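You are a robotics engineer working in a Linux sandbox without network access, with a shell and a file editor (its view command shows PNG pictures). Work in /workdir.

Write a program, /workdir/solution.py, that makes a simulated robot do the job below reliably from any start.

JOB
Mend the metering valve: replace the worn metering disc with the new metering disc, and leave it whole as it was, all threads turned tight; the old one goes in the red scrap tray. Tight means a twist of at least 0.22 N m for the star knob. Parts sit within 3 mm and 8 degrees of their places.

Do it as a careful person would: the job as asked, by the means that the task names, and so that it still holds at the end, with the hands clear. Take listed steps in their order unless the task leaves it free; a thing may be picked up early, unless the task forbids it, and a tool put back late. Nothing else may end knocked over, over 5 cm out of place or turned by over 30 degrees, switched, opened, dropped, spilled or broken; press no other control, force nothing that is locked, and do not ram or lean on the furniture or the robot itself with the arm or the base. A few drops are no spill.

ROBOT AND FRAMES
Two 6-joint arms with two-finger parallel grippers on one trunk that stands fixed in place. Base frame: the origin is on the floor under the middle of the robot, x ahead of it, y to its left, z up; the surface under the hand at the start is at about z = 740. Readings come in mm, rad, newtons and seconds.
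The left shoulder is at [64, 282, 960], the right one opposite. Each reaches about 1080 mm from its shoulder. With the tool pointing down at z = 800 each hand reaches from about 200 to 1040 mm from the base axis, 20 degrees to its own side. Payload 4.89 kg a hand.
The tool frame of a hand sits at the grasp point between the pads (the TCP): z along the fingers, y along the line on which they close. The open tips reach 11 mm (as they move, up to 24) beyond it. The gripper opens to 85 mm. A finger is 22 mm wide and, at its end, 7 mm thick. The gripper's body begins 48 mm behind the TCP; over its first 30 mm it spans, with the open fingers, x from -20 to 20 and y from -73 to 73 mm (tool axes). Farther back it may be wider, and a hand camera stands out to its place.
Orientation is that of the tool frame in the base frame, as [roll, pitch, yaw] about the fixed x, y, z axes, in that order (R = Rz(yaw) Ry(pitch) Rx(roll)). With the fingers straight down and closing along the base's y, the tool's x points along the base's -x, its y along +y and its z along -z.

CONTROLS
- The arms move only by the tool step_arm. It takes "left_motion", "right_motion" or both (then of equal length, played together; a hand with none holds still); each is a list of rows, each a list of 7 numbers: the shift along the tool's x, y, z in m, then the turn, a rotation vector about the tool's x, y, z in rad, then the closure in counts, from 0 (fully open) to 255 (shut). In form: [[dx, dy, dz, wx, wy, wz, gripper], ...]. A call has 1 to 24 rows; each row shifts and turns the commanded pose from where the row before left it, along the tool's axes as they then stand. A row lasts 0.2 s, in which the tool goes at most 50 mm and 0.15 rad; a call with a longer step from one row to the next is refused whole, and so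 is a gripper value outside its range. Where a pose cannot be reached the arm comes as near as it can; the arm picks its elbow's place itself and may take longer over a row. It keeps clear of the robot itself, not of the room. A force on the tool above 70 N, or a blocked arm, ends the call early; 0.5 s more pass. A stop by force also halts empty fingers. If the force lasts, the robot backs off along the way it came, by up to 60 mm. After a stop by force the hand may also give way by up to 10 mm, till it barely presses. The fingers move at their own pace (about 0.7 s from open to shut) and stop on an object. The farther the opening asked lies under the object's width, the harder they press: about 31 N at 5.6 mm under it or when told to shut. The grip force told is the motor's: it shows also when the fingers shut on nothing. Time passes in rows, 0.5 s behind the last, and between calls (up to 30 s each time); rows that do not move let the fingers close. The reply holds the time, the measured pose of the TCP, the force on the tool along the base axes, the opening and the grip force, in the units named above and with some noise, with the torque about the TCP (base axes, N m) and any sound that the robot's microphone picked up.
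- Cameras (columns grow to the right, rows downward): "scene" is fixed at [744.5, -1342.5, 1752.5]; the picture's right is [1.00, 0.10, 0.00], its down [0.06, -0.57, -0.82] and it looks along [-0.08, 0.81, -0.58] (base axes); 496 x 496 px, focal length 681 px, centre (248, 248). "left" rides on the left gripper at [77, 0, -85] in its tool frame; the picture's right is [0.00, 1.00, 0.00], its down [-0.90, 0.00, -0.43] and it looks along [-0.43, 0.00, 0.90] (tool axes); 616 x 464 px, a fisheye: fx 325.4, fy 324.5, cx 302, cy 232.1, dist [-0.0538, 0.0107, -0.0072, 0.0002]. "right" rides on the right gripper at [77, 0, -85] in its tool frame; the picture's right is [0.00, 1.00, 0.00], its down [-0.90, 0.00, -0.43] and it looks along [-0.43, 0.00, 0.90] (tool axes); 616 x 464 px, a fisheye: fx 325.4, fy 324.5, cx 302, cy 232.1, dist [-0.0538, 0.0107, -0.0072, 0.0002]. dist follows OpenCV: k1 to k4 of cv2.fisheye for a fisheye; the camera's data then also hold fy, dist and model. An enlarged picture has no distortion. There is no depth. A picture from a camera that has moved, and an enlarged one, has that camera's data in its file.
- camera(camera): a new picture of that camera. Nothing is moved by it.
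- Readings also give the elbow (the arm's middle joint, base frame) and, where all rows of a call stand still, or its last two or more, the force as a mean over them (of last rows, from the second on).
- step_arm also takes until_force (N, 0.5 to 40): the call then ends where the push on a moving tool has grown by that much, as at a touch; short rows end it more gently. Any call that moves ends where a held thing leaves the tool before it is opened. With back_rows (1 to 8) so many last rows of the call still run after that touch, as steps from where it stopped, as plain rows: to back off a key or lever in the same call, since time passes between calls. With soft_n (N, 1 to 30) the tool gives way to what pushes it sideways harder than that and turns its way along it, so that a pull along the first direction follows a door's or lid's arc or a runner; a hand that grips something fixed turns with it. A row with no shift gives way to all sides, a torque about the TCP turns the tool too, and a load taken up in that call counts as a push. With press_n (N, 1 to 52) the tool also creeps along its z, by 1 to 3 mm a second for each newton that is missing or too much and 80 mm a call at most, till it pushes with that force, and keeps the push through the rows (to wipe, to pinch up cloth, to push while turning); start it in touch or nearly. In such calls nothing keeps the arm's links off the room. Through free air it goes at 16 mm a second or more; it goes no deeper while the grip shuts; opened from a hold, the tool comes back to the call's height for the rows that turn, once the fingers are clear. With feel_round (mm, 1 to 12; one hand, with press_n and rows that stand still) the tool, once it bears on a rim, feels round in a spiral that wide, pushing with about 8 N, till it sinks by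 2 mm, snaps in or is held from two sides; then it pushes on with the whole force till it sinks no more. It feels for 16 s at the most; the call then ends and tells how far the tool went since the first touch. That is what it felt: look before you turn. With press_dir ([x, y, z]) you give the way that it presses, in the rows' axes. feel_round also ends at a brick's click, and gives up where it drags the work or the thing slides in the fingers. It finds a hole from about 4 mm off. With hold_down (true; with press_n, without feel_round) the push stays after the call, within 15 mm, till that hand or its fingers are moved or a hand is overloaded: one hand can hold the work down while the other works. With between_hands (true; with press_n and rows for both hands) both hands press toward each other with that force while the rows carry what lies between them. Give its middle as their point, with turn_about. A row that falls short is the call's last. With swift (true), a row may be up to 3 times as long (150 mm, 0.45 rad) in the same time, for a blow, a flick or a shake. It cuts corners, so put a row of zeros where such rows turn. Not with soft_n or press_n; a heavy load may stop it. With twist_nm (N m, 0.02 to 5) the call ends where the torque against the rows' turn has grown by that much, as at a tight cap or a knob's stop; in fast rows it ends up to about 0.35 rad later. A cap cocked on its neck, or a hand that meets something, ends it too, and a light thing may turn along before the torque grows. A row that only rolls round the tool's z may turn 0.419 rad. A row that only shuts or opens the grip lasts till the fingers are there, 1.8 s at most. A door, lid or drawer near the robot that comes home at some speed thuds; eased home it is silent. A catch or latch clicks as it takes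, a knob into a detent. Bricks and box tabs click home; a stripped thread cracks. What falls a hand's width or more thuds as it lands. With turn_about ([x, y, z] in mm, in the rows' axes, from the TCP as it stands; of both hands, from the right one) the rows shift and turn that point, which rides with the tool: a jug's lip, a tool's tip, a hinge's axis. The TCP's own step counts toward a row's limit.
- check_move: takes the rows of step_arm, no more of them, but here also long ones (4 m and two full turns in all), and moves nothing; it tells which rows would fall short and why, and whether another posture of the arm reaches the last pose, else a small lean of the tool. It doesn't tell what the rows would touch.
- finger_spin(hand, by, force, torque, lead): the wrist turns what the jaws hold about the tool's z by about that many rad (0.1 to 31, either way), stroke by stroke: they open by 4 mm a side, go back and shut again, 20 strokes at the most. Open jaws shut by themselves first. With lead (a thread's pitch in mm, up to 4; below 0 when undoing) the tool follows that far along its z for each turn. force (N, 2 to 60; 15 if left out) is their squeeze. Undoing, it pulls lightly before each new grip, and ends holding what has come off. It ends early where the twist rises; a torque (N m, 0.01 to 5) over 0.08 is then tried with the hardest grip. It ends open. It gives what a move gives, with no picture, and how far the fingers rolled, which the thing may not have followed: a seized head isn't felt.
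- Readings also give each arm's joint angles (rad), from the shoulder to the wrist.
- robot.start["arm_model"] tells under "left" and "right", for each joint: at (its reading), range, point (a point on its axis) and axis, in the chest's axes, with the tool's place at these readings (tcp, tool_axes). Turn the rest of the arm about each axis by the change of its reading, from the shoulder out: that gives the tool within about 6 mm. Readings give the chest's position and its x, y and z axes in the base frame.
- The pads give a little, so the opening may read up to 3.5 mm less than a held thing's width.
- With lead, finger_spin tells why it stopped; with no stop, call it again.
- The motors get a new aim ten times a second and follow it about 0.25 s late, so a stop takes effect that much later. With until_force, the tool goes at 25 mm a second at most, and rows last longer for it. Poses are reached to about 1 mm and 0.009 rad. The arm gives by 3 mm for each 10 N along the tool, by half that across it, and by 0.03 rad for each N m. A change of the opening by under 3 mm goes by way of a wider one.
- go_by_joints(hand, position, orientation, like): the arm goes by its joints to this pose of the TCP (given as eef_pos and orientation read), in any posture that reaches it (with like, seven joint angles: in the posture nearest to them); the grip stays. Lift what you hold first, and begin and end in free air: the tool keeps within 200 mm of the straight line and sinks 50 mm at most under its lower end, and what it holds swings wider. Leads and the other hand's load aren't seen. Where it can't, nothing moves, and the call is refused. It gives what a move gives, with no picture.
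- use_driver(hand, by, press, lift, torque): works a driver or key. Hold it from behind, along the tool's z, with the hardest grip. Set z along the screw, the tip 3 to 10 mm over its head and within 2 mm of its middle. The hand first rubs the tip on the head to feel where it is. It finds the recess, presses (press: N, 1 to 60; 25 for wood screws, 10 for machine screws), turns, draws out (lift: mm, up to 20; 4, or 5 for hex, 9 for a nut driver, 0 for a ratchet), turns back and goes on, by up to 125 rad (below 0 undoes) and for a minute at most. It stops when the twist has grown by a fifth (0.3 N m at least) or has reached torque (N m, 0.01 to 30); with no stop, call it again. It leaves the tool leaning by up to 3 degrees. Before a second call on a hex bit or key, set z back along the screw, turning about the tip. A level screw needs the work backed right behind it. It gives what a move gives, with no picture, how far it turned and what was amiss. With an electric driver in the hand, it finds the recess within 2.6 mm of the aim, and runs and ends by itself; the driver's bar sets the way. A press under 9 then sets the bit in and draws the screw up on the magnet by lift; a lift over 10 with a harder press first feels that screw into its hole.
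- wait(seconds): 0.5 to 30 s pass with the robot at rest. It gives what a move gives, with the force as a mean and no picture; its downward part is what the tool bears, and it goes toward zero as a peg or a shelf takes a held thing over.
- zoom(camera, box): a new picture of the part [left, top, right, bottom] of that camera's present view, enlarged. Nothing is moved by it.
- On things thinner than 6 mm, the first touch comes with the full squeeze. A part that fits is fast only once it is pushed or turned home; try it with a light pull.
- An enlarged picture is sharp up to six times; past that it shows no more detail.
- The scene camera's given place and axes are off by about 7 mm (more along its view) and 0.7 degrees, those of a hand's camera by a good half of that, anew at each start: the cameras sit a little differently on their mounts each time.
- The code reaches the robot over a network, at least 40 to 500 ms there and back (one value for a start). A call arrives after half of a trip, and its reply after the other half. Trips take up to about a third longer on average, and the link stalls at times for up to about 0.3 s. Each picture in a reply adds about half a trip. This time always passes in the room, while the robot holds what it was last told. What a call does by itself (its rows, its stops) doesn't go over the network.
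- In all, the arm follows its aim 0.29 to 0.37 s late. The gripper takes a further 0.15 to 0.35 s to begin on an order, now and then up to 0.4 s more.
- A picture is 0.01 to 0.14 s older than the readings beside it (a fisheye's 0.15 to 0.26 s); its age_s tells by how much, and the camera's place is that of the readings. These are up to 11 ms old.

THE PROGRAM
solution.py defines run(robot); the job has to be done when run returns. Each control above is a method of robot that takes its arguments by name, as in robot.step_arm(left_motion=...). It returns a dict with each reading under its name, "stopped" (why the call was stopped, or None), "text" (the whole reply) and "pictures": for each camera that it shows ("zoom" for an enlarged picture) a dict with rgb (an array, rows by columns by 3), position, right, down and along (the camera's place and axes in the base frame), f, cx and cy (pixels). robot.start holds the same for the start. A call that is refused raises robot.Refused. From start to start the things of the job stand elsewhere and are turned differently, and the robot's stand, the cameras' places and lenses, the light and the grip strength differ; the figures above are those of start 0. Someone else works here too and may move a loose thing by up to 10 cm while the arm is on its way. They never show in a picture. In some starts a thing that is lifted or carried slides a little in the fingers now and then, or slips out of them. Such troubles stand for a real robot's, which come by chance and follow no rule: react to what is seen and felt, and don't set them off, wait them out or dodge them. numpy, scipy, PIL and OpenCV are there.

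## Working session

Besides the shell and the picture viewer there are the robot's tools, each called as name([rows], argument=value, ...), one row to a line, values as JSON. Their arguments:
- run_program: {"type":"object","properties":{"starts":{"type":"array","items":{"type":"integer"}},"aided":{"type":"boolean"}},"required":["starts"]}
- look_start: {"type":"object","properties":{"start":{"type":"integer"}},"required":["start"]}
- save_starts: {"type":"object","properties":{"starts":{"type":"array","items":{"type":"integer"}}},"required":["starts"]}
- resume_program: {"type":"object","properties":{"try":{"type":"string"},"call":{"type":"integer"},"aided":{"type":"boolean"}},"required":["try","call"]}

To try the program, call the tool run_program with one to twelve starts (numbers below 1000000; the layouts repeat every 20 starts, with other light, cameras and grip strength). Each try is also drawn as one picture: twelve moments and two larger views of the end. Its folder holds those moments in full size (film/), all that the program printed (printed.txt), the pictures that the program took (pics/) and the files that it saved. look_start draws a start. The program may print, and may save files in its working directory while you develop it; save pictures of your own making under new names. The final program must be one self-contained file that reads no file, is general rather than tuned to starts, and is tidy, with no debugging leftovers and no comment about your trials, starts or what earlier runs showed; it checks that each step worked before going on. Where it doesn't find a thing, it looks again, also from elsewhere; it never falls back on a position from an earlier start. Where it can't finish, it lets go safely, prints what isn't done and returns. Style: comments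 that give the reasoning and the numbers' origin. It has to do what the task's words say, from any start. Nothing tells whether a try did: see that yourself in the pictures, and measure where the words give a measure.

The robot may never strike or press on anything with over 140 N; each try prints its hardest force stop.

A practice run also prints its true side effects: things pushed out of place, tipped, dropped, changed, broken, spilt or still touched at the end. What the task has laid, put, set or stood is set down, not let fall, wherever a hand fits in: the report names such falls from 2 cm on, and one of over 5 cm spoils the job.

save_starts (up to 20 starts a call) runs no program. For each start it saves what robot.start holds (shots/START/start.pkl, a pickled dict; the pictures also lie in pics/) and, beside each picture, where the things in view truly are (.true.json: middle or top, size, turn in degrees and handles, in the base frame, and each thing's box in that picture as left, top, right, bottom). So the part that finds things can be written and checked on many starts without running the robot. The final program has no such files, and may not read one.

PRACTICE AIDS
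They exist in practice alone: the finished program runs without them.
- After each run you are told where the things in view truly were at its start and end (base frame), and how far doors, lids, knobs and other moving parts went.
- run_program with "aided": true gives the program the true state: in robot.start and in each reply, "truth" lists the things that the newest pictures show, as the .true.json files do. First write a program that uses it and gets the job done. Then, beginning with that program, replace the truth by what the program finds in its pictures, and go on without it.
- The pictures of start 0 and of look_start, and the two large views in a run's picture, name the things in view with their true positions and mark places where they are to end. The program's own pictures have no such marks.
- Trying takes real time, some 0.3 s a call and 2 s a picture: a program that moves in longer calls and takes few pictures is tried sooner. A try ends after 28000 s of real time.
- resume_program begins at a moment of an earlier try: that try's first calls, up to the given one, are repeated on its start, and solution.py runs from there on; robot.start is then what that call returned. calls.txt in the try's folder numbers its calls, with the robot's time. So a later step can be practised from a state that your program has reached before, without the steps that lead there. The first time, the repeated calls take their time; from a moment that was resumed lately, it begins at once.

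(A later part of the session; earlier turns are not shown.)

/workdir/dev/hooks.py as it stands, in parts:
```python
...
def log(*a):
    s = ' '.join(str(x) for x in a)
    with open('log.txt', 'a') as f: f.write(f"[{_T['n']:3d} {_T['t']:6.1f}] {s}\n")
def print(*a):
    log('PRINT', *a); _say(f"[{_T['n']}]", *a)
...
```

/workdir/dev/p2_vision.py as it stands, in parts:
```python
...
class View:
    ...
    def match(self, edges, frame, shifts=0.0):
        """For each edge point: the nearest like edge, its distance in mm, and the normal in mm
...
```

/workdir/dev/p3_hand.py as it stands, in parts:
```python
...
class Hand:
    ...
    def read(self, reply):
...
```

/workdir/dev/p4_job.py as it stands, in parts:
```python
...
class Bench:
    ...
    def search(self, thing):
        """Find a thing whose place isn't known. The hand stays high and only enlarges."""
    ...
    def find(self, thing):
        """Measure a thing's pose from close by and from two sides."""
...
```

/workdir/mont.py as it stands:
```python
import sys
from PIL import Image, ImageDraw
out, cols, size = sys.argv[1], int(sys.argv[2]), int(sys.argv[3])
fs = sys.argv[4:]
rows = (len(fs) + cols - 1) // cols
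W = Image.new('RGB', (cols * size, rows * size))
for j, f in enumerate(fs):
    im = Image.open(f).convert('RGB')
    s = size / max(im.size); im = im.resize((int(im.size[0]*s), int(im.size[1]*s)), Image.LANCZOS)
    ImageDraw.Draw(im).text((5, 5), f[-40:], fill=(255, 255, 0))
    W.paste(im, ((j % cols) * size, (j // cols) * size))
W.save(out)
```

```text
truly, at the end (base frame, mm): new metering disc middle [430.0, -20.0, 792.0], turned -44.0 degrees; valve cover middle [438.0, -20.0, 804.0], turned -90.0 degrees; star knob middle [430.0, -20.0, 827.0], turned -68.0 degrees; worn metering disc middle [343.0, -210.0, 760.0], turned -68.0 degrees; scrap top [346.0, -214.0, 744.0], turned -123.0 degrees; address label middle [481.0, -510.0, 815.0], turned -90.0 degrees; label feeder middle [526.0, -510.0, 777.0], turned -90.0 degrees; brown mailer left inner wall middle [340.0, -611.0, 741.0], turned to 0.0 degrees (shut 90.0, open 0.0); brown mailer left wall top middle [340.0, -645.0, 741.0], turned to 0.0 degrees (shut 90.0, open 0.0); brown mailer left back ear middle [427.0, -690.0, 741.0], turned to 0.0 degrees (shut 90.0, open 0.0); brown mailer left outer wall middle [340.0, -680.0, 741.0], turned to -0.0 degrees (shut 90.0, open 0.0); brown mailer left lid wing middle [515.0, -700.0, 741.0], turned to 0.0 degrees (shut 90.0, open 0.0); brown mailer left front ear middle [253.0, -690.0, 741.0], turned to -0.0 degrees (shut 90.0, open 0.0); brown mailer back wall middle [428.0, -800.0, 741.0], turned to -0.0 degrees (shut 90.0, open 0.0); brown mailer middle [340.0, -800.0, 741.0], turned -90.0 degrees; brown mailer lid middle [514.0, -800.0, 741.0], turned to -0.0 degrees (shut 90.0, open 0.0)
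truly, parts that move: door lever turns from 0 (shut) to 40 (open) degrees: -0 at the start, -0 to -0 on the way, -0 at the end; brown mailer left inner wall turns from 90 (shut) to 0 (open) degrees: 0 at the start, 0 to 0 on the way, 0 at the end; brown mailer left wall top turns from 90 (shut) to 0 (open) degrees: 0 at the start, 0 to 0 on the way, 0 at the end; brown mailer left back ear turns from 90 (shut) to 0 (open) degrees: 0 at the start, 0 to 0 on the way, 0 at the end; brown mailer left outer wall turns from 90 (shut) to 0 (open) degrees: -0 at the start, -0 to -0 on the way, -0 at the end; brown mailer left lid wing turns from 90 (shut) to 0 (open) degrees: 0 at the start, 0 to 0 on the way, 0 at the end; brown mailer back wall turns from 90 (shut) to 0 (open) degrees: -0 at the start, -0 to -0 on the way, -0 at the end; brown mailer lid turns from 90 (shut) to 0 (open) degrees: -0 at the start, -0 to -0 on the way, -0 at the end
[51] undo twists [-0.1, -0.08, -0.06, -0.01, -0.03, -0.03, -0.0, -0.01, -0.06]
[82] The star knob slipped out of the fingers; looking again.
[141] The valve cover slipped out of the fingers; looking again.
[189] The worn metering disc slipped out of the fingers; looking again.
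[246] The new metering disc slipped out of the fingers; looking again.
[292] The valve cover slipped out of the fingers; looking again.
[338] The star knob slipped out of the fingers; looking again.
[442] undo twists [-0.11, -0.42, -0.43, -0.2, -0.13, -0.22, -0.32, -0.07, -0.12]
[443] The new disc is in, the valve is closed and the worn disc is in the scrap tray.
calls 445 sim 992s real 1322s

start 15: the program ran to its end; ended at 930 s after 447 calls; force stops 0; side effects: none; picture: runs/016_start15/film.png
truly, at the start (base frame, mm): new metering disc middle [444.0, 210.0, 756.0], turned 41.0 degrees; valve cover middle [438.0, -20.0, 804.0], turned -90.0 degrees; star knob middle [430.0, -20.0, 827.0], turned -90.0 degrees; scrap top [394.0, -203.0, 744.0], turned -66.0 degrees; valve leaflet middle [624.0, -5.0, 873.0], turned -88.0 degrees; label feeder middle [526.0, -510.0, 777.0], turned -90.0 degrees; address label middle [481.0, -510.0, 815.0], turned -90.0 degrees; red scrap tray middle [394.0, -203.0, 751.0], turned -66.0 degrees
truly, at the end (base frame, mm): new metering disc middle [430.0, -20.0, 792.0], turned 43.0 degrees; valve cover middle [438.0, -20.0, 804.0], turned -90.0 degrees; star knob middle [430.0, -20.0, 827.0], turned 111.0 degrees; worn metering disc middle [394.0, -209.0, 760.0], turned -135.0 degrees; scrap top [395.0, -208.0, 744.0], turned -67.0 degrees; address label middle [481.0, -510.0, 815.0], turned -90.0 degrees; label feeder middle [526.0, -510.0, 777.0], turned -90.0 degrees; brown mailer left inner wall middle [340.0, -611.0, 741.0], turned to 0.0 degrees (shut 90.0, open 0.0); brown mailer left wall top middle [340.0, -645.0, 741.0], turned to 0.0 degrees (shut 90.0, open 0.0); brown mailer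 left outer wall middle [340.0, -680.0, 741.0], turned to -0.0 degrees (shut 90.0, open 0.0); brown mailer left back ear middle [427.0, -690.0, 741.0], turned to 0.0 degrees (shut 90.0, open 0.0); brown mailer left lid wing middle [515.0, -700.0, 741.0], turned to 0.0 degrees (shut 90.0, open 0.0); brown mailer left front ear middle [253.0, -690.0, 741.0], turned to -0.0 degrees (shut 90.0, open 0.0); brown mailer back wall middle [428.0, -800.0, 741.0], turned to -0.0 degrees (shut 90.0, open 0.0); brown mailer middle [340.0, -800.0, 741.0], turned -90.0 degrees; brown mailer lid middle [514.0, -800.0, 741.0], turned to -0.0 degrees (shut 90.0, open 0.0)
truly, parts that move: brown mailer left inner wall turns from 90 (shut) to 0 (open) degrees: 0 at the start, 0 to 0 on the way, 0 at the end; brown mailer left wall top turns from 90 (shut) to 0 (open) degrees: 0 at the start, 0 to 0 on the way, 0 at the end; brown mailer left outer wall turns from 90 (shut) to 0 (open) degrees: -0 at the start, -0 to -0 on the way, -0 at the end; brown mailer left back ear turns from 90 (shut) to 0 (open) degrees: 0 at the start, 0 to 0 on the way, 0 at the end; brown mailer left lid wing turns from 90 (shut) to 0 (open) degrees: 0 at the start, 0 to 0 on the way, 0 at the end; brown mailer back wall turns from 90 (shut) to 0 (open) degrees: -0 at the start, -0 to -0 on the way, -0 at the end; brown mailer lid turns from 90 (shut) to 0 (open) degrees: -0 at the start, -0 to -0 on the way, -0 at the end; brown mailer left front ear turns from 90 (shut) to 0 (open) degrees: -0 at the start, -0 to -0 on the way, -0 at the end
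[52] undo twists [-0.1, -0.1, -0.09, -0.04, -0.07, -0.01, -0.06, -0.05, -0.03]
[82] The star knob slipped out of the fingers; looking again.
[126] The valve cover slipped out of the fingers; looking again.
[174] The worn metering disc slipped out of the fingers; looking again.
[229] The new metering disc slipped out of the fingers; looking again.
[275] The valve cover slipped out of the fingers; looking again.
[321] The star knob slipped out of the fingers; looking again.
[444] undo twists [-0.18, -0.09, -0.46, -0.41, -0.34, -0.28, -0.11, -0.22, -0.09]
[445] The new disc is in, the valve is closed and the worn disc is in the scrap tray.
calls 447 sim 930s real 1325s

start 16: the program ran to its end; ended at 1167 s after 507 calls; force stops 0; side effects: none; picture: runs/016_start16/film.png
truly, at the start (base frame, mm): new metering disc middle [310.0, 180.0, 756.0], turned -62.0 degrees; valve cover middle [438.0, -20.0, 804.0], turned -90.0 degrees; star knob middle [430.0, -20.0, 827.0], turned -90.0 degrees; scrap top [369.0, -221.0, 744.0], turned -93.0 degrees; valve leaflet middle [737.0, 30.0, 873.0], turned -85.0 degrees; address label middle [481.0, -510.0, 815.0], turned -90.0 degrees; door lever middle [922.0, 511.0, 1021.0], turned to -0.0 degrees (shut 0.0, open 40.0); label feeder middle [526.0, -510.0, 777.0], turned -90.0 degrees; red scrap tray middle [369.0, -221.0, 751.0], turned -93.0 degrees
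truly, at the end (base frame, mm): new metering disc middle [430.0, -20.0, 792.0], turned 1.0 degrees; valve cover middle [212.0, 102.0, 752.0], turned -91.0 degrees; star knob middle [443.0, 260.0, 750.0], turned -152.0 degrees; worn metering disc middle [369.0, -220.0, 760.0], turned -90.0 degrees; scrap top [369.0, -221.0, 744.0], turned -93.0 degrees; address label middle [481.0, -510.0, 815.0], turned -90.0 degrees; label feeder middle [526.0, -510.0, 777.0], turned -90.0 degrees; brown mailer left inner wall middle [340.0, -611.0, 741.0], turned to 0.0 degrees (shut 90.0, open 0.0); brown mailer left wall top middle [340.0, -645.0, 741.0], turned to 0.0 degrees (shut 90.0, open 0.0); brown mailer left back ear middle [427.0, -690.0, 741.0], turned to 0.0 degrees (shut 90.0, open 0.0); brown mailer left outer wall middle [340.0, -680.0, 741.0], turned to -0.0 degrees (shut 90.0, open 0.0); brown mailer left lid wing middle [515.0, -700.0, 741.0], turned to 0.0 degrees (shut 90.0, open 0.0); brown mailer left front ear middle [253.0, -690.0, 741.0], turned to -0.0 degrees (shut 90.0, open 0.0); brown mailer back wall middle [428.0, -800.0, 741.0], turned to -0.0 degrees (shut 90.0, open 0.0); brown mailer middle [340.0, -800.0, 741.0], turned -90.0 degrees; brown mailer lid middle [514.0, -800.0, 741.0], turned to -0.0 degrees (shut 90.0, open 0.0)
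truly, parts that move: door lever turns from 0 (shut) to 40 (open) degrees: -0 at the start, -0 to -0 on the way, -0 at the end; brown mailer left inner wall turns from 90 (shut) to 0 (open) degrees: 0 at the start, 0 to 0 on the way, 0 at the end; brown mailer left wall top turns from 90 (shut) to 0 (open) degrees: 0 at the start, 0 to 0 on the way, 0 at the end; brown mailer left back ear turns from 90 (shut) to 0 (open) degrees: 0 at the start, 0 to 0 on the way, 0 at the end; brown mailer left outer wall turns from 90 (shut) to 0 (open) degrees: -0 at the start, -0 to -0 on the way, -0 at the end; brown mailer left lid wing turns from 90 (shut) to 0 (open) degrees: 0 at the start, 0 to 0 on the way, 0 at the end; brown mailer left front ear turns from 90 (shut) to 0 (open) degrees: -0 at the start, -0 to -0 on the way, -0 at the end; brown mailer back wall turns from 90 (shut) to 0 (open) degrees: -0 at the start, -0 to -0 on the way, -0 at the end
[53] undo twists [-0.15, -0.1, 0.03, -0.01, -0.03, -0.02, -0.04, -0.05, -0.03]
[84] The star knob slipped out of the fingers; looking again.
[110] The valve cover slipped out of the fingers; looking again.
[158] The worn metering disc slipped out of the fingers; looking again.
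[214] The new metering disc slipped out of the fingers; looking again.
[262] The valve cover slipped out of the fingers; looking again.
[294] The valve cover is no longer where it was; looking again.
[335] The fingers did not close on the valve cover; looking again.
[356] The fingers did not close on the valve cover; looking again.
[377] The fingers did not close on the valve cover; looking again.
[398] The fingers did not close on the valve cover; looking again.
[419] The fingers did not close on the valve cover; looking again.
[440] The fingers did not close on the valve cover; looking again.
[461] The fingers did not close on the valve cover; looking again.
[482] The fingers did not close on the valve cover; looking again.
[503] The fingers did not close on the valve cover; looking again.
[504] Giving up: 12 attempts did not bring the valve cover to its place. Not done: put the cover on; turn the star knob tight
calls 507 sim 1167s real 1701s

start 17: the program ran to its end; ended at 781 s after 921 calls; force stops 0; side effects: mv knob on the floor; picture: runs/016_start17/film.png
truly, at the start (base frame, mm): new metering disc middle [468.0, 162.0, 756.0], turned 13.0 degrees; valve cover middle [438.0, -20.0, 804.0], turned -90.0 degrees; star knob middle [430.0, -20.0, 827.0], turned -90.0 degrees; scrap top [461.0, -192.0, 744.0], turned -75.0 degrees; valve leaflet middle [669.0, -20.0, 873.0], turned -89.0 degrees; red scrap tray middle [461.0, -192.0, 751.0], turned -75.0 degrees; address label middle [481.0, -510.0, 815.0], turned -90.0 degrees; door lever middle [922.0, 511.0, 1021.0], turned to -0.0 degrees (shut 0.0, open 40.0)
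truly, at the end (base frame, mm): new metering disc middle [468.0, 162.0, 756.0], turned 13.0 degrees; valve cover middle [438.0, -20.0, 804.0], turned -90.0 degrees; star knob middle [-173.0, 213.0, 10.0], turned 84.0 degrees; scrap top [461.0, -192.0, 744.0], turned -75.0 degrees; address label middle [481.0, -510.0, 815.0], turned -90.0 degrees; label feeder middle [526.0, -510.0, 777.0], turned -90.0 degrees; brown mailer left inner wall middle [340.0, -611.0, 741.0], turned to 0.0 degrees (shut 90.0, open 0.0); brown mailer left wall top middle [340.0, -645.0, 741.0], turned to 0.0 degrees (shut 90.0, open 0.0); brown mailer left back ear middle [427.0, -690.0, 741.0], turned to 0.0 degrees (shut 90.0, open 0.0); brown mailer left outer wall middle [340.0, -680.0, 741.0], turned to -0.0 degrees (shut 90.0, open 0.0); brown mailer left lid wing middle [515.0, -700.0, 741.0], turned to 0.0 degrees (shut 90.0, open 0.0); brown mailer left front ear middle [253.0, -690.0, 741.0], turned to -0.0 degrees (shut 90.0, open 0.0); brown mailer back wall middle [428.0, -800.0, 741.0], turned to -0.0 degrees (shut 90.0, open 0.0); brown mailer middle [340.0, -800.0, 741.0], turned -90.0 degrees; brown mailer lid middle [514.0, -800.0, 741.0], turned to -0.0 degrees (shut 90.0, open 0.0)
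truly, parts that move: door lever turns from 0 (shut) to 40 (open) degrees: -0 at the start, -0 to -0 on the way, -0 at the end; brown mailer left inner wall turns from 90 (shut) to 0 (open) degrees: 0 at the start, 0 to 0 on the way, 0 at the end; brown mailer left wall top turns from 90 (shut) to 0 (open) degrees: 0 at the start, 0 to 0 on the way, 0 at the end; brown mailer left outer wall turns from 90 (shut) to 0 (open) degrees: -0 at the start, -0 to -0 on the way, -0 at the end; brown mailer left back ear turns from 90 (shut) to 0 (open) degrees: 0 at the start, 0 to 0 on the way, 0 at the end; brown mailer left lid wing turns from 90 (shut) to 0 (open) degrees: 0 at the start, 0 to 0 on the way, 0 at the end; brown mailer tuck flap turns from 90 (shut) to 0 (open) degrees: -0 at the start, -0 to -0 on the way, -0 at the end; brown mailer lid turns from 90 (shut) to 0 (open) degrees: -0 at the start, -0 to -0 on the way, -0 at the end
[53] undo twists [0.12, -0.01, -0.08, -0.07, -0.08, -0.03, -0.06, 0.01, -0.04]
[84] The star knob slipped out of the fingers; looking again.
[150] The star knob is no longer where it was; looking again.
[251] The star knob is no longer where it was; looking again.
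[353] The star knob is no longer where it was; looking again.
[444] The star knob is no longer where it was; looking again.
[534] The star knob is no longer where it was; looking again.
[546] The star knob is no longer where it was; looking again.
[648] The star knob is no longer where it was; looking again.
[659] The star knob is no longer where it was; looking again.
[760] The star knob is no longer where it was; looking again.
[840] The star knob is no longer where it was; looking again.
[918] The star knob is no longer where it was; looking again.
[919] Giving up: 12 attempts did not bring the star knob to its place. Not done: take the star knob off; take the cover off; put the worn disc in the scrap tray; put the new disc in; put the cover on; turn the star knob tight
calls 921 sim 780s real 1263s

start 18: the program ran to its end; ended at 1010 s after 444 calls; force stops 0; side effects: none; picture: runs/016_start18/film.png
truly, at the start (base frame, mm): new metering disc middle [464.0, 216.0, 756.0], turned 21.0 degrees; valve cover middle [438.0, -20.0, 804.0], turned -90.0 degrees; star knob middle [430.0, -20.0, 827.0], turned -90.0 degrees; scrap top [424.0, -221.0, 744.0], turned -86.0 degrees; red scrap tray middle [424.0, -221.0, 751.0], turned -86.0 degrees; valve leaflet middle [729.0, -20.0, 873.0], turned -100.0 degrees; address label middle [481.0, -510.0, 815.0], turned -90.0 degrees; label feeder middle [526.0, -510.0, 777.0], turned -90.0 degrees
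truly, at the end (base frame, mm): new metering disc middle [430.0, -20.0, 792.0], turned 1.0 degrees; valve cover middle [437.0, -20.0, 804.0], turned -90.0 degrees; star knob middle [430.0, -20.0, 827.0], turned -71.0 degrees; worn metering disc middle [445.0, -230.0, 760.0], turned 21.0 degrees; scrap top [424.0, -222.0, 744.0], turned -87.0 degrees; address label middle [481.0, -510.0, 815.0], turned -90.0 degrees; label feeder middle [526.0, -510.0, 777.0], turned -90.0 degrees; brown mailer left inner wall middle [340.0, -611.0, 741.0], turned to 0.0 degrees (shut 90.0, open 0.0); brown mailer left wall top middle [340.0, -645.0, 741.0], turned to 0.0 degrees (shut 90.0, open 0.0); brown mailer left back ear middle [427.0, -690.0, 741.0], turned to 0.0 degrees (shut 90.0, open 0.0); brown mailer left outer wall middle [340.0, -680.0, 741.0], turned to -0.0 degrees (shut 90.0, open 0.0); brown mailer left lid wing middle [515.0, -700.0, 741.0], turned to 0.0 degrees (shut 90.0, open 0.0); brown mailer left front ear middle [253.0, -690.0, 741.0], turned to -0.0 degrees (shut 90.0, open 0.0); brown mailer back wall middle [428.0, -800.0, 741.0], turned to -0.0 degrees (shut 90.0, open 0.0); brown mailer middle [340.0, -800.0, 741.0], turned -90.0 degrees; brown mailer lid middle [514.0, -800.0, 741.0], turned to -0.0 degrees (shut 90.0, open 0.0)
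truly, parts that move: brown mailer left inner wall turns from 90 (shut) to 0 (open) degrees: 0 at the start, 0 to 0 on the way, 0 at the end; brown mailer left wall top turns from 90 (shut) to 0 (open) degrees: 0 at the start, 0 to 0 on the way, 0 at the end; brown mailer left outer wall turns from 90 (shut) to 0 (open) degrees: -0 at the start, -0 to -0 on the way, -0 at the end; brown mailer left back ear turns from 90 (shut) to 0 (open) degrees: 0 at the start, 0 to 0 on the way, 0 at the end; brown mailer left lid wing turns from 90 (shut) to 0 (open) degrees: 0 at the start, 0 to 0 on the way, 0 at the end; brown mailer back wall turns from 90 (shut) to 0 (open) degrees: -0 at the start, -0 to -0 on the way, -0 at the end; brown mailer lid turns from 90 (shut) to 0 (open) degrees: -0 at the start, -0 to -0 on the way, -0 at the end; brown mailer left front ear turns from 90 (shut) to 0 (open) degrees: -0 at the start, -0 to -0 on the way, -0 at the end
[53] undo twists [-0.1, -0.07, -0.04, -0.02, -0.07, -0.05, -0.05, -0.05, -0.07]
[83] The star knob slipped out of the fingers; looking again.
[109] The valve cover slipped out of the fingers; looking again.
[159] The worn metering disc slipped out of the fingers; looking again.
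[214] The new metering disc slipped out of the fingers; looking again.
[271] The valve cover slipped out of the fingers; looking again.
[316] The star knob slipped out of the fingers; looking again.
[404] The star knob does not get tight; looking again.
[441] undo twists [-0.75, -0.62, -0.45, -0.55, -0.25, -0.32, -0.11, -0.23, -0.23]
[442] The new disc is in, the valve is closed and the worn disc is in the scrap tray.
calls 444 sim 1010s real 1432s
```

```bash
cd /workdir/runs && for s in 13 9; do echo "=== $s"; n=$(grep -n "FORCED DROP valve cover" 016_start$s/log.txt | tail -1 | cut -d: -f1); sed -n "$n,\$p" 016_start$s/log.txt | grep -v "^\[.*\]     [lr] " | grep -vE "fit_standing|fit_leaflet|fit_lying|fit_on_stud|> (lift|let_go|set_down|find)" | head -24 | sed -e 's/ mid \[[^]]*\]//' -e 's/valve cover//' | cut -c1-190; done
```

```text
=== 13
[138  300.8] FORCED DROP  row 6 of 13
[140  306.9] PRINT The  slipped out of the fingers; looking again.
[140  306.9] > get_clear
[141  309.1] > search 
[145  314.3]  fit_loose fit044  0.96 [559.7,197.7,743.5] tilt 6.7 yaw 31.3 2.7s  | true c [563.0, 201.0, 758.0] z [739.0, 777.0] tilt 7 yaw -58.0
[151  327.2]  fit_loose fit045  0.95 [558.5,195.7,743.8] tilt 7.1 yaw 31.3 5.1s  | true c [563.0, 201.0, 758.0] z [739.0, 777.0] tilt 7 yaw -58.0
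[151  327.2] > grip 
[154  334.2]  best_fit fit046  0.96 [558.3,195.6,743.5] tilt 6.9 yaw 31.3 0.2s  | true c [563.0, 201.0, 758.0] z [739.0, 777.0] tilt 7 yaw -58.0
[156  340.3] < grip hold [0.4,0.1,30.8] axis [-0.004,0.002,-1.0] grip 44 tool tilt 7
[156  340.3] > lay_aside
[167  359.7]  fit_loose fit047  0.94 [569.3,206.4,743.8] tilt 7.1 yaw 44.5 3.2s  | true c [573.0, 213.0, 757.0] z [738.0, 776.0] tilt 7 yaw -45.0
[167  359.7] > grip 
[170  365.8]  best_fit fit048  0.97 [569.3,206.2,743.5] tilt 6.9 yaw 44.6 0.1s  | true c [573.0, 213.0, 757.0] z [738.0, 776.0] tilt 7 yaw -45.0
[172  371.9] < grip hold [-0.4,1.0,31.1] axis [0.002,-0.001,-1.0] grip 44 tool tilt 7
[172  371.9] > lay_aside
[183  390.9]  fit_loose fit049  0.94 [569.9,205.7,743.7] tilt 7.3 yaw 45.1 2.2s  | true c [574.0, 213.0, 757.0] z [738.0, 776.0] tilt 7 yaw -44.0
[183  390.9] > grip 
[186  397.1]  best_fit fit050  0.97 [570.1,205.2,743.4] tilt 7.0 yaw 45.2 0.1s  | true c [574.0, 213.0, 757.0] z [738.0, 776.0] tilt 7 yaw -44.0
[188  403.1] < grip hold [0.2,0.3,30.5] axis [-0.003,-0.003,-1.0] grip 44 tool tilt 7
[188  403.1] > lay_aside
[199  422.2]  fit_loose fit051  0.95 [570.0,206.4,743.6] tilt 7.1 yaw 44.5 7.1s  | true c [574.0, 213.0, 757.0] z [738.0, 776.0] tilt 7 yaw -45.0
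[199  422.2] > grip 
[202  428.7]  best_fit fit052  0.96 [570.0,205.8,743.4] tilt 6.9 yaw 44.6 0.3s  | true c [574.0, 213.0, 757.0] z [738.0, 776.0] tilt 7 yaw -45.0
[204  435.0] < grip hold [-0.0,-0.4,31.7] axis [-0.004,-0.001,-1.0] grip 44 tool tilt 7
=== 9
[265  524.4] FORCED DROP  row 6 of 14
[267  530.9] PRINT The  slipped out of the fingers; looking again.
[267  530.9] > get_clear
[268  533.1] > search 
[272  537.2]  fit_loose fit076  0.90 [476.6,189.5,762.1] tilt 179.6 yaw 95.8 9.6s  | true c [475.0, 198.0, 752.0] z [740.0, 765.0] tilt 180 yaw -175.0
[278  554.3]  fit_loose fit077  0.90 [476.1,189.9,764.1] tilt 179.4 yaw 95.3 19.6s  | true c [475.0, 198.0, 752.0] z [740.0, 765.0] tilt 180 yaw -175.0
[278  554.3] > grip 
[281  575.0]  best_fit fit078  0.87 [476.0,190.5,764.3] tilt 179.4 yaw 95.2 0.1s  | true c [475.0, 198.0, 752.0] z [740.0, 765.0] tilt 180 yaw -175.0
[283  580.6] < grip hold [38.8,0.5,-19.4] axis [0.765,-0.001,0.644] grip 17.6 tool tilt 50
[283  580.6] > put_on_stud
[283  580.6] > lay_aside
[294  603.2]  fit_loose fit079  0.87 [391.9,45.3,763.8] tilt 178.8 yaw 44.4 26.1s  | true c [397.0, 51.0, 752.0] z [740.0, 765.0] tilt 180 yaw 134.0
[294  603.2] > grip 
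[295  603.2]     check: right hand would fall short: row 12, 13, 14 (row 12: joint 6 at its end (1 is at the shoulder); short by 4.0 mm and 0.087 rad; no clear posture reaches the last pose 
[296  603.2]     check: right hand would fall short: row 12, 13, 14 (row 12: joint 6 at its end (1 is at the shoulder); short by 5.0 mm and 0.105 rad; no clear posture reaches the last pose 
[297  603.2]     check: right hand would fall short: row 12, 13, 14 (row 12: joint 6 at its end (1 is at the shoulder); short by 5.0 mm and 0.105 rad; no clear posture reaches the last pose 
[298  603.2]     check: right hand would fall short: row 12, 13, 14 (row 12: joint 6 at its end (1 is at the shoulder); short by 5.0 mm and 0.105 rad; no clear posture reaches the last pose 
[301  625.8]  best_fit fit080  0.88 [392.7,45.6,763.9] tilt 179.2 yaw 44.2 0.2s  | true c [397.0, 51.0, 752.0] z [740.0, 765.0] tilt 180 yaw 134.0
[303  631.2] < grip hold [43.7,0.4,-18.9] axis [0.647,-0.004,0.763] grip 17.6 tool tilt 41
[303  631.2] > put_on_stud
[303  631.2] > lay_aside
[314  653.8]  fit_loose fit081  0.90 [411.5,67.6,763.8] tilt 179.7 yaw 47.1 28.1s  | true c [416.0, 74.0, 752.0] z [740.0, 765.0] tilt 180 yaw 136.0
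[314  653.8] > grip 
[317  677.0]  best_fit fit082  0.91 [411.8,68.0,764.1] tilt 179.5 yaw 46.6 0.1s  | true c [416.0, 74.0, 752.0] z [740.0, 765.0] tilt 180 yaw 136.0
```

```bash
cd /workdir/runs && for s in 6 7 9 10 11 12 13 14 15 16 17 18; do echo "== $s"; python - <<E
import re
L=open('016_start$s/log.txt').read().split('\n')
for i,l in enumerate(L):
    if 'FORCED' in l:
        name=re.search('DROP (.*) row',l).group(1)
        p0=[x for x in L[max(0,i-4):i] if ' p[' in x]; p0=re.search(r' p(\[.*?\])',p0[-1]).group(1) if p0 else ''
        p1=re.search(r' p(\[.*?\])',L[i+1]).group(1)
        t=next((x for x in L[i:] if 'fit_loose' in x and name in x),'')
        print(' ',l[l.index('DROP')+5:].replace('metering ',''),p0,p1,'->',t[t.find('true c')+7:].replace('.0','')[:70])
E
done
```

```text
== 6
  star knob row 6 of 20 [480.0,30.2,877.6] [446.5,159.5,806.7] -> [526, 305, 750] z [740, 761] tilt 180 yaw -84
  valve cover row 2 of 14 [479.4,29.3,881.1] [302.5,77.8,810.3] -> [289, 131, 752] z [740, 765] tilt 0 yaw 113
  worn disc row 1 of 14 [481.3,29.7,891.1] [408.3,-118.2,824.6] -> [448, -61, 758] z [736, 779] tilt 172 yaw 39
  new disc row 2 of 14 [616.6,137.1,794.2] [481.1,28.9,889.3] -> [582, 116, 756] z [740, 772] tilt 0 yaw 50
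  valve cover row 3 of 24 [295.1,134.5,784.7] [480.1,29.0,889.4] -> [302, 121, 752] z [740, 765] tilt 0 yaw 124
  star knob row 8 of 14 [478.2,196.2,781.6] [477.3,29.8,879.6] -> [448, 330, 750] z [740, 761] tilt 180 yaw 157
== 7
  star knob row 16 of 24 [430.7,-19.2,877.6] [306.4,14.2,809.4] -> [346, 9, 750] z [740, 761] tilt 0 yaw -120
  valve cover row 3 of 14 [430.4,-18.9,879.4] [337.2,140.8,809.7] -> [461, 188, 752] z [740, 765] tilt 0 yaw -139
  worn disc row 5 of 14 [432.4,-21.7,890.3] [451.1,-194.1,826.1] -> [392, -131, 760] z [721, 800] tilt 133 yaw 61
  new disc row 7 of 17 [533.5,181.0,794.1] [432.5,-20.6,888.3] -> [474, 79, 761] z [737, 786] tilt 11 yaw -134
  valve cover row 5 of 15 [302.3,113.9,784.8] [431.5,-20.0,880.6] -> [329, 71, 758] z [739, 777] tilt 6 yaw -102
  star knob row 1 of 13 [300.1,-53.9,781.5] [433.3,-18.0,877.3] -> [289, 19, 750] z [740, 761] tilt 180 yaw 147
== 9
  star knob row 12 of 22 [601.5,77.6,876.0] [485.3,9.3,806.2] -> [522, 30, 754] z [730, 778] tilt 37 yaw -31
  valve cover row 7 of 14 [601.3,77.4,881.8] [506.8,235.5,810.2] -> [531, 214, 752] z [740, 765] tilt 0 yaw -46
  worn disc row 7 of 15 [600.7,75.6,889.0] [719.8,-70.4,821.6] -> [668, -2, 761] z [739, 783] tilt 10 yaw -52
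  new disc row 3 of 15 [409.5,116.9,793.7] [602.2,73.9,891.5] -> [459, 106, 756] z [740, 772] tilt 0 yaw 138
  valve cover row 6 of 14 [526.2,207.9,787.3] [602.7,77.3,882.9] -> [475, 198, 752] z [740, 765] tilt 180 yaw -175
== 10
  star knob row 10 of 20 [482.6,30.6,874.7] [364.8,97.9,803.4] -> [885, 90, 10] z [0, 21] tilt 180 yaw 139
== 11
  star knob row 7 of 22 [601.4,78.1,876.5] [486.6,10.7,805.9] -> [129, -108, 64] z [38, 91] tilt 90 yaw 64
== 12
  star knob row 7 of 22 [635.1,114.7,881.3] [603.0,-18.8,807.8] -> [689, -144, 750] z [740, 761] tilt 0 yaw -5
  valve cover row 4 of 15 [636.2,112.5,880.9] [474.9,202.6,809.0] -> [570, 155, 777] z [733, 821] tilt 40 yaw -54
  worn disc row 2 of 16 [634.6,109.4,891.4] [823.7,8.4,824.5] -> [818, 89, 767] z [737, 797] tilt 25 yaw 24
  new disc row 4 of 13 [494.4,83.7,794.0] [637.2,111.6,888.3] -> [520, 88, 756] z [740, 772] tilt 0 yaw -39
  valve cover row 0 of 16 [543.2,-47.0,785.9] [636.8,114.3,883.1] -> [545, -43, 752] z [740, 765] tilt 0 yaw -46
  star knob row 7 of 19 [686.2,-144.6,780.1] [634.1,113.0,878.9] -> [661, -27, 750] z [740, 761] tilt 0 yaw -13
== 13
  star knob row 6 of 22 [602.0,77.6,876.1] [483.8,10.4,806.3] -> [494, 49, 750] z [740, 761] tilt 180 yaw -47
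  valve cover row 6 of 13 [601.8,76.3,881.9] [567.6,208.9,810.3] -> [563, 201, 758] z [739, 777] tilt 7 yaw -58
== 14
  star knob row 0 of 24 [429.6,-18.9,877.5] [305.7,13.2,807.9] -> [309, -77, 750] z [740, 761] tilt 180 yaw -160
  valve cover row 2 of 14 [428.8,-19.2,880.2] [251.1,-69.1,810.9] -> [324, -60, 757] z [739, 776] tilt 6 yaw -60
  worn disc row 8 of 15 [429.9,-19.1,889.2] [346.0,-209.8,824.5] -> [374, -128, 761] z [722, 799] tilt 131 yaw 71
  new disc row 5 of 16 [396.5,186.7,794.0] [431.7,-19.0,889.7] -> [411, 96, 756] z [740, 772] tilt 0 yaw -52
  valve cover row 3 of 15 [250.9,-66.6,786.1] [430.8,-19.4,882.2] -> [308, -44, 752] z [740, 765] tilt 0 yaw -90
  star knob row 5 of 14 [316.5,93.9,781.6] [431.9,-17.6,878.5] -> [348, 98, 758] z [732, 785] tilt 90 yaw -39
== 15
  star knob row 14 of 24 [429.9,-21.2,880.7] [317.1,46.1,811.5] -> [259, 22, 758] z [732, 785] tilt 90 yaw -98
  valve cover row 6 of 14 [428.3,-20.3,883.2] [248.8,-64.0,812.2] -> [330, -46, 758] z [740, 776] tilt 6 yaw -90
  worn disc row 3 of 14 [430.6,-22.2,889.6] [393.8,-206.8,824.8] -> [364, -123, 756] z [740, 772] tilt 0 yaw -114
  new disc row 0 of 17 [444.3,209.3,795.3] [431.3,-20.6,890.3] -> [443, 210, 756] z [740, 772] tilt 0 yaw 42
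  valve cover row 5 of 15 [251.8,-68.1,786.4] [426.7,-20.6,882.0] -> [331, -47, 758] z [740, 776] tilt 7 yaw -89
  star knob row 2 of 16 [299.2,111.7,782.3] [428.8,-20.6,878.1] -> [348, 40, 750] z [740, 761] tilt 180 yaw 72
== 16
  star knob row 0 of 24 [429.9,-19.4,877.1] [319.0,45.0,806.4] -> [443, 260, 750] z [740, 761] tilt 0 yaw -152
  valve cover row 5 of 14 [432.2,-18.9,882.1] [274.0,-17.1,809.5] -> [359, -19, 782] z [733, 831] tilt 43 yaw -86
  worn disc row 0 of 16 [431.2,-19.7,892.1] [366.6,-221.2,826.6] -> [430, -20, 792] z [776, 808] tilt 0 yaw -78
  new disc row 10 of 17 [310.3,178.8,796.4] [428.6,-20.3,890.8] -> [317, 127, 756] z [740, 772] tilt 0 yaw -16
  valve cover row 7 of 16 [271.1,70.1,785.5] [430.9,-21.4,884.1] -> [278, -54, 752] z [740, 765] tilt 180 yaw -66
== 17
  star knob row 9 of 24 [430.1,-20.3,878.3] [319.2,45.2,808.7] -> [-173, 213, 10] z [0, 21] tilt 180 yaw 84
== 18
  star knob row 13 of 24 [430.5,-18.4,878.1] [317.1,44.0,809.0] -> [276, 16, 750] z [740, 761] tilt 0 yaw -115
  valve cover row 1 of 13 [431.2,-19.6,881.9] [390.5,135.7,812.4] -> [437, -11, 824] z [792, 856] tilt 30 yaw -85
  worn disc row 9 of 15 [429.7,-20.8,888.8] [426.1,-221.6,822.2] -> [446, -259, 760] z [744, 776] tilt 180 yaw 115
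  new disc row 2 of 17 [462.6,215.6,793.7] [427.3,-20.8,890.3] -> [453, 173, 756] z [740, 772] tilt 0 yaw 18
  valve cover row 9 of 14 [387.6,133.9,784.1] [430.7,-19.0,879.2] -> [428, 106, 752] z [740, 765] tilt 0 yaw -75
  star knob row 2 of 14 [274.8,17.6,780.8] [428.9,-19.4,876.3] -> [289, 22, 758] z [732, 785] tilt 90 yaw -127
```

```bash
cd /workdir/runs && echo "== 18"; grep -E "< nudge|PRINT|> tighten" 016_start18/log.txt | sed -n '/316/,$p' | sed -e 's/\[ *\([0-9]*\) *[0-9.]*\] /\1 /' -e 's/< nudge //' | tr '\n' ';' | cut -c1-900; echo; awk '/^\[39[0-9]|^\[40[0-4]/' 016_start18/log.txt | grep " l  *[0-9]*r" | cut -c1-135; echo "== 9"; awk '/^\[(28[1-9]|29[0-1])/' 016_start9/log.txt | cut -c1-170; echo "== 16"; awk '/^\[(32[5-9]|33[0-6])/' 016_start16/log.txt | cut -c1-200
```

```text
== 18
316 PRINT The star knob slipped out of the fingers; looking again.;394 0.222 w 39.8;394 > tighten;395 0.260 w 39.8;396 0.400 w 39.8;397 0.300 w 39.2;398 0.200 w 38.8;399 0.011 w 38.0;400 0.185 w 37.1;401 0.383 w 36.7;402 0.474 w 36.7;403 0.355 w 36.7;404 0.515 w 37.2;404 PRINT The star knob does not get tight; looking again.;419 0.741 w 36.9;419 > tighten;420 0.641 w 37.4;441 PRINT undo twists [-0.75, -0.62, -0.45, -0.55, -0.25, -0.32, -0.11, -0.23, -0.23];442 PRINT The new disc is in, the valve is closed and the worn disc is in the scrap tray.;

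== 9
[281  575.0]  best_fit fit078 valve cover 0.87 [476.0,190.5,764.3] tilt 179.4 yaw 95.2 mid [476.1,190.6,751.8] 0.1s  | true c [475.0, 198.0, 752.0] z [740.0, 765.0] tilt 
[282  578.8]     r 12r c160 {'until_force': 6} p[473.1,229.7,781.0] q6 -0.85 w31.3 f[0.3,-1.0,0.4] tq[0.03,-0.01,-0.03] 
[283  580.6]     r  2r c255  p[473.0,229.7,781.0] q6 -0.85 w18.0 f[-0.1,-0.0,0.1] tq[0.01,-0.02,0.04] 
[283  580.6] < grip hold [38.8,0.5,-19.4] axis [0.765,-0.001,0.644] grip 17.6 tool tilt 50
[283  580.6] > put_on_stud
[283  580.6] > lay_aside
[283  580.6] > lift
[284  582.2]     r  4r c255 {'until_force': 15} p[472.1,229.5,795.1] q6 -0.85 w18.0 f[0.0,-0.2,-2.0] tq[0.05,0.02,-0.02] 
[286  586.9]     r 16r c255  p[448.5,105.7,805.6] q6 -0.06 w18.0 f[-0.1,-0.3,-1.4] tq[0.04,-0.07,0.04] 
[286  586.9] > set_down
[287  591.9]     r 24r c255 {'until_force': 3} p[448.4,106.4,766.1] q6 -0.06 w18.0 f[0.1,-0.5,0.4] tq[0.03,-0.03,-0.01] stopped in row 22 (right hand): the force on the t
[287  591.9] > let_go
[288  595.3]     r 11r c159  p[456.4,114.2,864.2] q6 -0.06 w32.3 f[-0.5,-0.0,0.3] tq[-0.02,0.01,-0.01] 
[288  595.3] > find valve cover
[290  599.3]     r 10r c0  p[387.8,64.3,928.2] q6 0.40 w85.1 f[-0.3,-0.4,0.0] tq[0.03,0.01,0.0] 
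== 16
[325  756.1]     check: right hand would fall short: row 6, 7, 8 (row 6: the arm would meet the robot's body; short by 15.0 mm and 0.122 rad; no clear posture reaches the last pose from here)
[326  756.1]     check: right hand would fall short: row 6, 7, 8 (row 6: the arm would meet the robot's body; short by 13.0 mm and 0.105 rad; no clear posture reaches the last pose from here)
[327  756.1]     check: right hand would fall short: row 6, 8 (row 6: the arm would meet the robot's body; short by 5.0 mm and 0.035 rad; no clear posture reaches the last pose from here)
[328  756.1]     check: right hand would fall short: row 8 (row 8: the arm would meet the robot's body; short by 45.0 mm and 0.0 rad; no clear posture reaches the last pose from here)
[329  756.1]     check: right hand would fall short: row 14 (row 14: the arm would meet the robot's body; short by 5.0 mm and 0.0 rad; no clear posture reaches the last pose from here)
[331  781.0]     r 24r c160  p[208.2,101.3,817.7] q6 -2.46 w31.7 f[0.3,0.0,0.1] tq[0.0,0.01,0.04] 
[332  782.3]     r  3r c160  p[208.1,101.2,817.8] q6 -2.46 w31.7 f[-0.2,-0.2,0.1] tq[0.02,-0.01,0.0] 
[333  782.3]  best_fit fit095 valve cover 0.88 [220.1,101.9,765.9] tilt 179.8 yaw 179.1 mid [220.1,101.9,753.4] 0.1s  | true c [212.0, 102.0, 752.0] z [740.0, 765.0] tilt 180 yaw -91.0
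[334  785.3]     r 12r c160 {'until_force': 6} p[188.2,100.5,794.8] q6 -2.43 w31.7 f[0.0,0.7,0.3] tq[0.05,0.03,-0.01] 
[335  787.0]     r  2r c255  p[188.3,100.2,793.9] q6 -2.43 w0.0 f[0.0,0.3,0.0] tq[0.01,-0.02,0.03] 
[335  787.0] PRINT The fingers did not close on the valve cover; looking again.
[335  787.0] > get_clear
[335  787.0] > let_go
[336  789.5]     r  9r c255  p[219.4,100.3,864.6] q6 -2.47 w0.0 f[-0.2,-0.0,0.2] tq[0.0,-0.02,-0.03] 
[336  789.5] > find valve cover
```

```bash
cd /workdir/runs && grep -E "fit_loose|best_fit|PRINT|< grip" 016_start11/log.txt | sed -n '3,$p' | sed -e 's/ mid \[[^]]*\]//' -e 's/ | true.*//' -e 's/star knob//' | awk '!/ 0\.[0-4][0-9] /' | cut -c1-130 | head -50; tail -12 016_start11/log.txt | cut -c1-190
```

```text
[ 39   67.1]  fit_loose fit023  1.00 [602.1,77.5,817.0] tilt 0.1 yaw 74.9 1.0s 
[ 42   71.1]  best_fit fit024  1.00 [602.1,77.2,816.9] tilt 0.1 yaw 74.9 0.0s 
[ 44   76.4] < grip hold [1.1,-1.4,26.3] axis [-0.0,0.002,-1.0] grip 39 tool tilt 0
[ 53   84.7] PRINT undo twists [-0.13, -0.12, -0.05, -0.06, -0.03, -0.04, -0.07, -0.05, -0.03]
[ 83  170.9] PRINT The  slipped out of the fingers; looking again.
[ 88  177.5]  fit_loose fit033  0.61 [162.4,191.5,764.9] tilt 130.9 yaw 142.9 2.8s 
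[ 98  192.8] PRINT The  is no longer where it was; looking again.
[103  204.0]  fit_loose fit044  0.69 [1049.8,-266.6,769.3] tilt 121.8 yaw 59.7 7.7s 
[121  220.7] PRINT The  is no longer where it was; looking again.
[126  232.2]  fit_loose fit055  0.55 [1050.6,-265.1,764.3] tilt 119.9 yaw -29.9 5.1s 
[127  232.2]  fit_loose fit056  0.72 [1079.6,-286.7,766.8] tilt 150.4 yaw -43.6 4.3s 
[161  252.3] PRINT The  is no longer where it was; looking again.
[166  263.9]  fit_loose fit067  0.64 [1030.6,-267.7,768.4] tilt 147.1 yaw -84.3 9.2s 
[181  281.1]  fit_loose fit068  0.60 [1020.8,-229.6,754.8] tilt 71.8 yaw 32.2 11.5s 
[245  302.3] PRINT The arm fell short of the place to grip the ; looking again.
[364  340.1] PRINT The left arm has no clear way to look; looking again.
[398  401.9]  fit_loose fit079  0.75 [1030.9,-254.7,766.3] tilt 127.1 yaw -98.6 3.8s 
[400  410.4] PRINT The arm fell short of the place to grip the ; looking again.
[401  411.7] PRINT Giving up: the arm was stopped: stopped in row 4 (right hand): the held thing left the tool; the commanded pose
[398  401.9] > grip star knob
[400  410.4]     r 11r c96  p[982.2,-238.4,830.9] q6 0.65 w56.7 f[-7.1,-5.3,35.2] tq[0.43,-0.29,0.21] 
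[400  410.4] PRINT The arm fell short of the place to grip the star knob; looking again.
[400  410.4] > get_clear
[400  410.4] > let_go
[401  411.7]     r  7r c96  p[970.9,-236.2,832.2] q6 0.66 w51.0 f[-0.7,-0.3,-0.2] tq[0.03,0.03,0.03] stopped in row 4 (right hand): the held thing left the tool; the commanded pose is now th
[401  411.7] PRINT Giving up: the arm was stopped: stopped in row 4 (right hand): the held thing left the tool; the commanded pose is now the measured one. Not done: take the star knob off; 
[401  411.7] > get_clear
[401  411.7] > let_go
[402  413.6]     r  6r c96  p[943.3,-228.4,866.0] q6 0.67 w53.1 f[-0.2,0.0,-0.1] tq[0.02,0.0,-0.03] 
[403  416.4]     r  8r c0  p[941.2,-229.5,1091.4] q6 0.67 w85.0 f[-0.1,0.0,0.0] tq[0.0,0.0,-0.05] 
[404  421.5]     r 22r c0  p[401.2,-546.4,1087.6] q6 -0.73 w85.0 f[-0.8,-0.3,-0.1] tq[-0.02,0.01,0.01] 
```

```bash
cd /workdir/runs && python - <<'E'
import re,glob,numpy as np,collections
D=collections.defaultdict(list)
for f in sorted(glob.glob('01[56]_start*/log.txt')):
    mode=None; last=None
    for l in open(f):
        if '> search' in l: mode='search'
        if '> find' in l: mode='find'
        m=re.match(r'\[ *(\d+).*?\]  (fit_loose|best_fit|fit_held) (fit\d+) (.*?) (\d\.\d\d) .*tilt (\S+) yaw \S+ mid \[(.*?)\] (\S+)s +\| true c \[(.*?)\] z .* tilt (\d+)',l)
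        if not m: continue
        import cv2
        w=cv2.imread(f.replace('log.txt','fits/'+m[3]+'.jpg')).shape; two=w[1]>1.7*w[0]
        mid=np.array(eval(m[7])); c=np.array(eval(m[9])); e=np.linalg.norm((mid-c)[:2]); s=float(m[5])
        ok=e<(16 if 'cover' in m[4] else 8); ori=abs(float(m[6])-float(m[10]))<12
        D[(m[4].split()[-1],m[2],'two' if two else 'one','right' if ok and ori else 'misori' if ok else 'wrong')].append((s,f[:11],m[3]))
for k in sorted(D):
    v=sorted(D[k]); s=[x[0] for x in v]
    print(k,len(s),'low',s[:7] if k[3]=='right' else '', 'high',s[-7:] if k[3]!='right' else '', [x[1][4:]+x[2] for x in (v[:2] if k[3]=='right' else v[-2:])])
E
```

```text
('cover', 'best_fit', 'one', 'right') 74 low [0.82, 0.82, 0.84, 0.84, 0.86, 0.87, 0.87] high  ['start16fit097', 'start16fit111']
('cover', 'fit_held', 'one', 'right') 13 low [0.89, 0.9, 0.91, 0.91, 0.93, 0.93, 0.94] high  ['start7/fit096', 'start18fit080']
('cover', 'fit_loose', 'one', 'right') 21 low [0.49, 0.67, 0.81, 0.85, 0.85, 0.86, 0.87] high  ['start16fit083', 'start16fit073']
('cover', 'fit_loose', 'one', 'wrong') 9 low  high [0.06, 0.11, 0.23, 0.25, 0.28, 0.28, 0.31] ['start16fit088', 'start16fit085']
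('cover', 'fit_loose', 'two', 'misori') 1 low  high [0.5] ['start9/fit085']
('cover', 'fit_loose', 'two', 'right') 102 low [0.67, 0.68, 0.68, 0.68, 0.69, 0.69, 0.7] high  ['start16fit102', 'start16fit096']
('cover', 'fit_loose', 'two', 'wrong') 1 low  high [0.05] ['start16fit076']
('disc', 'best_fit', 'one', 'right') 49 low [0.81, 0.85, 0.86, 0.87, 0.88, 0.93, 0.95] high  ['start14fit053', 'start7/fit054']
('disc', 'best_fit', 'one', 'wrong') 1 low  high [0.02] ['start7/fit074']
('disc', 'fit_held', 'one', 'right') 15 low [0.88, 0.9, 0.92, 0.92, 0.93, 0.93, 0.95] high  ['start0/fit038', 'start1/fit037']
('disc', 'fit_loose', 'one', 'right') 38 low [0.79, 0.79, 0.8, 0.81, 0.82, 0.82, 0.83] high  ['start16fit019', 'start9/fit022']
('disc', 'fit_loose', 'one', 'wrong') 1 low  high [0.18] ['start16fit045']
('disc', 'fit_loose', 'two', 'right') 80 low [0.93, 0.94, 0.94, 0.95, 0.95, 0.96, 0.96] high  ['start9/fit050', 'start3/fit031']
('knob', 'best_fit', 'one', 'misori') 1 low  high [0.87] ['start9/fit036']
('knob', 'best_fit', 'one', 'right') 75 low [0.72, 0.72, 0.73, 0.77, 0.77, 0.82, 0.97] high  ['start6/fit116', 'start7/fit111']
('knob', 'best_fit', 'one', 'wrong') 4 low  high [0.0, 0.02, 0.08, 0.21] ['start10fit034', 'start10fit084']
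('knob', 'fit_held', 'one', 'right') 13 low [0.98, 1.0, 1.0, 1.0, 1.0, 1.0, 1.0] high  ['start14fit095', 'start0/fit046']
('knob', 'fit_loose', 'one', 'misori') 7 low  high [0.73, 0.83, 0.88, 0.89, 0.96, 0.98, 0.99] ['start9/fit034', 'start7/fit109']
('knob', 'fit_loose', 'one', 'right') 10 low [0.7, 0.77, 0.78, 0.89, 0.94, 0.96, 0.97] high  ['start15fit029', 'start18fit093']
('knob', 'fit_loose', 'one', 'wrong') 29 low  high [0.79, 0.79, 0.79, 0.8, 0.8, 0.8, 0.8] ['start17fit074', 'start17fit130']
('knob', 'fit_loose', 'two', 'misori') 1 low  high [0.87] ['start9/fit035']
('knob', 'fit_loose', 'two', 'right') 110 low [0.84, 0.84, 0.84, 0.84, 0.85, 0.85, 0.85] high  ['start15fit089', 'start15fit091']
('knob', 'fit_loose', 'two', 'wrong') 25 low  high [0.48, 0.48, 0.57, 0.6, 0.65, 0.75, 0.8] ['start11fit079', 'start10fit033']
('tray', 'fit_loose', 'one', 'right') 21 low [0.6, 0.63, 0.69, 0.71, 0.71, 0.72, 0.72] high  ['start16fit012', 'start10fit011']
('tray', 'fit_loose', 'two', 'right') 41 low [0.78, 0.79, 0.79, 0.79, 0.8, 0.8, 0.81] high  ['start5/fit034', 'start5/fit025']
```

```bash
cd /workdir/runs && grep -hE "fit033|fit034 " 016_start10/log.txt | cut -c1-190; grep -h "fit074\|fit130" 016_start17/log.txt | cut -c1-130; awk '/^\[(9[6-9]|10[0-5]) |^\[ (9[4-9])/' 016_start9/log.txt | cut -c1-170;  python ../mont.py ../tmp/a.png 4 330 016_start10/fits/fit033.jpg 016_start17/fits/fit074.jpg 016_start11/fits/fit079.jpg 016_start11/fits/fit056.jpg 016_start9/fits/fit035.jpg 016_start15/fits/fit029.jpg 016_start6/fits/fit116.jpg 016_start15/fits/fit089.jpg 016_start16/fits/fit083.jpg 016_start16/fits/fit102.jpg 016_start9/fits/fit085.jpg 016_start7/fits/fit109.jpg
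```

```text
[ 94  205.3]  fit_loose fit033 star knob 0.80 [429.5,33.8,768.0] tilt 111.2 yaw -79.8 mid [419.8,33.9,764.2] 16.1s  | true c [885.0, 90.0, 10.0] z [0.0, 21.0] tilt 180 yaw 139.0
[ 97  214.0]  best_fit fit034 star knob 0.08 [429.6,33.7,768.1] tilt 111.2 yaw -79.8 mid [419.8,33.8,764.3] 0.1s  | true c [885.0, 90.0, 10.0] z [0.0, 21.0] tilt 180 yaw 139.0
[449  435.8]  fit_loose fit074 star knob 0.80 [191.0,-398.1,757.7] tilt 71.2 yaw 137.9 mid [181.0,-398.0,761.1] 3.1s  | true c [-1
[767  676.1]  fit_loose fit130 star knob 0.80 [165.5,-383.2,766.6] tilt 106.9 yaw 94.4 mid [175.5,-383.3,763.6] 4.8s  | true c [-1
[ 94  201.9]  fit_loose fit035 star knob 0.87 [520.3,29.9,741.5] tilt 14.2 yaw 35.1 mid [518.8,27.7,751.6] 1.7s  | true c [522.0, 30.0, 754.0] z [730.0, 778.0] tilt 37 ya
[ 94  201.9] > grip star knob
[ 96  206.7]     r 11r c96  p[518.9,20.7,812.2] q6 -0.12 w53.1 f[-0.1,0.0,0.2] tq[0.01,0.03,0.01] 
[ 97  206.7]  best_fit fit036 star knob 0.87 [520.5,30.1,741.8] tilt 14.2 yaw 34.9 mid [519.1,27.9,752.0] 0.1s  | true c [522.0, 30.0, 754.0] z [730.0, 778.0] tilt 37 yaw
[ 98  210.4]     r 12r c96 {'until_force': 6} p[518.0,26.3,767.1] q6 -0.10 w53.1 f[0.2,1.2,-0.4] tq[-0.01,-0.02,0.0] 
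[ 99  212.7]     r  2r c255  p[518.0,26.2,767.1] q6 -0.10 w38.7 f[-0.0,-0.0,-0.1] tq[-0.04,0.02,-0.01] 
[ 99  212.7] < grip hold [-2.4,-0.6,25.9] axis [0.17,-0.003,-0.985] grip 39 tool tilt 6
[ 99  212.7] > lay_aside
[ 99  212.7] > lift
[100  215.1]     r  4r c255 {'until_force': 15} p[518.1,25.0,781.6] q6 -0.10 w36.9 f[0.2,0.5,-0.3] tq[0.03,0.03,0.0] 
[102  217.9]     r  8r c255  p[536.6,-39.1,804.5] q6 -0.31 w36.9 f[0.2,-0.2,-0.5] tq[0.04,-0.01,-0.02] 
[102  217.9] > set_down
[103  221.3]     r 24r c255 {'until_force': 3} p[537.6,-37.6,781.6] q6 -0.31 w36.9 f[0.5,0.9,-0.4] tq[-0.04,-0.01,0.01] stopped in row 14 (right hand): the force on the t
[104  223.5]     r  7r c255  p[537.4,-37.6,819.6] q6 -0.31 w36.9 f[-0.1,-0.1,-0.0] tq[-0.01,0.03,-0.02] 
[104  223.5] PRINT The star knob did not meet the ground where it should; looking again.
[104  223.5] > get_clear
[104  223.5] > lay_aside
[104  223.5] > lift
[105  225.1]     r  4r c255 {'until_force': 15} p[538.1,-36.8,834.6] q6 -0.31 w36.9 f[-0.3,-0.4,-0.2] tq[0.0,-0.01,-0.01] 
```

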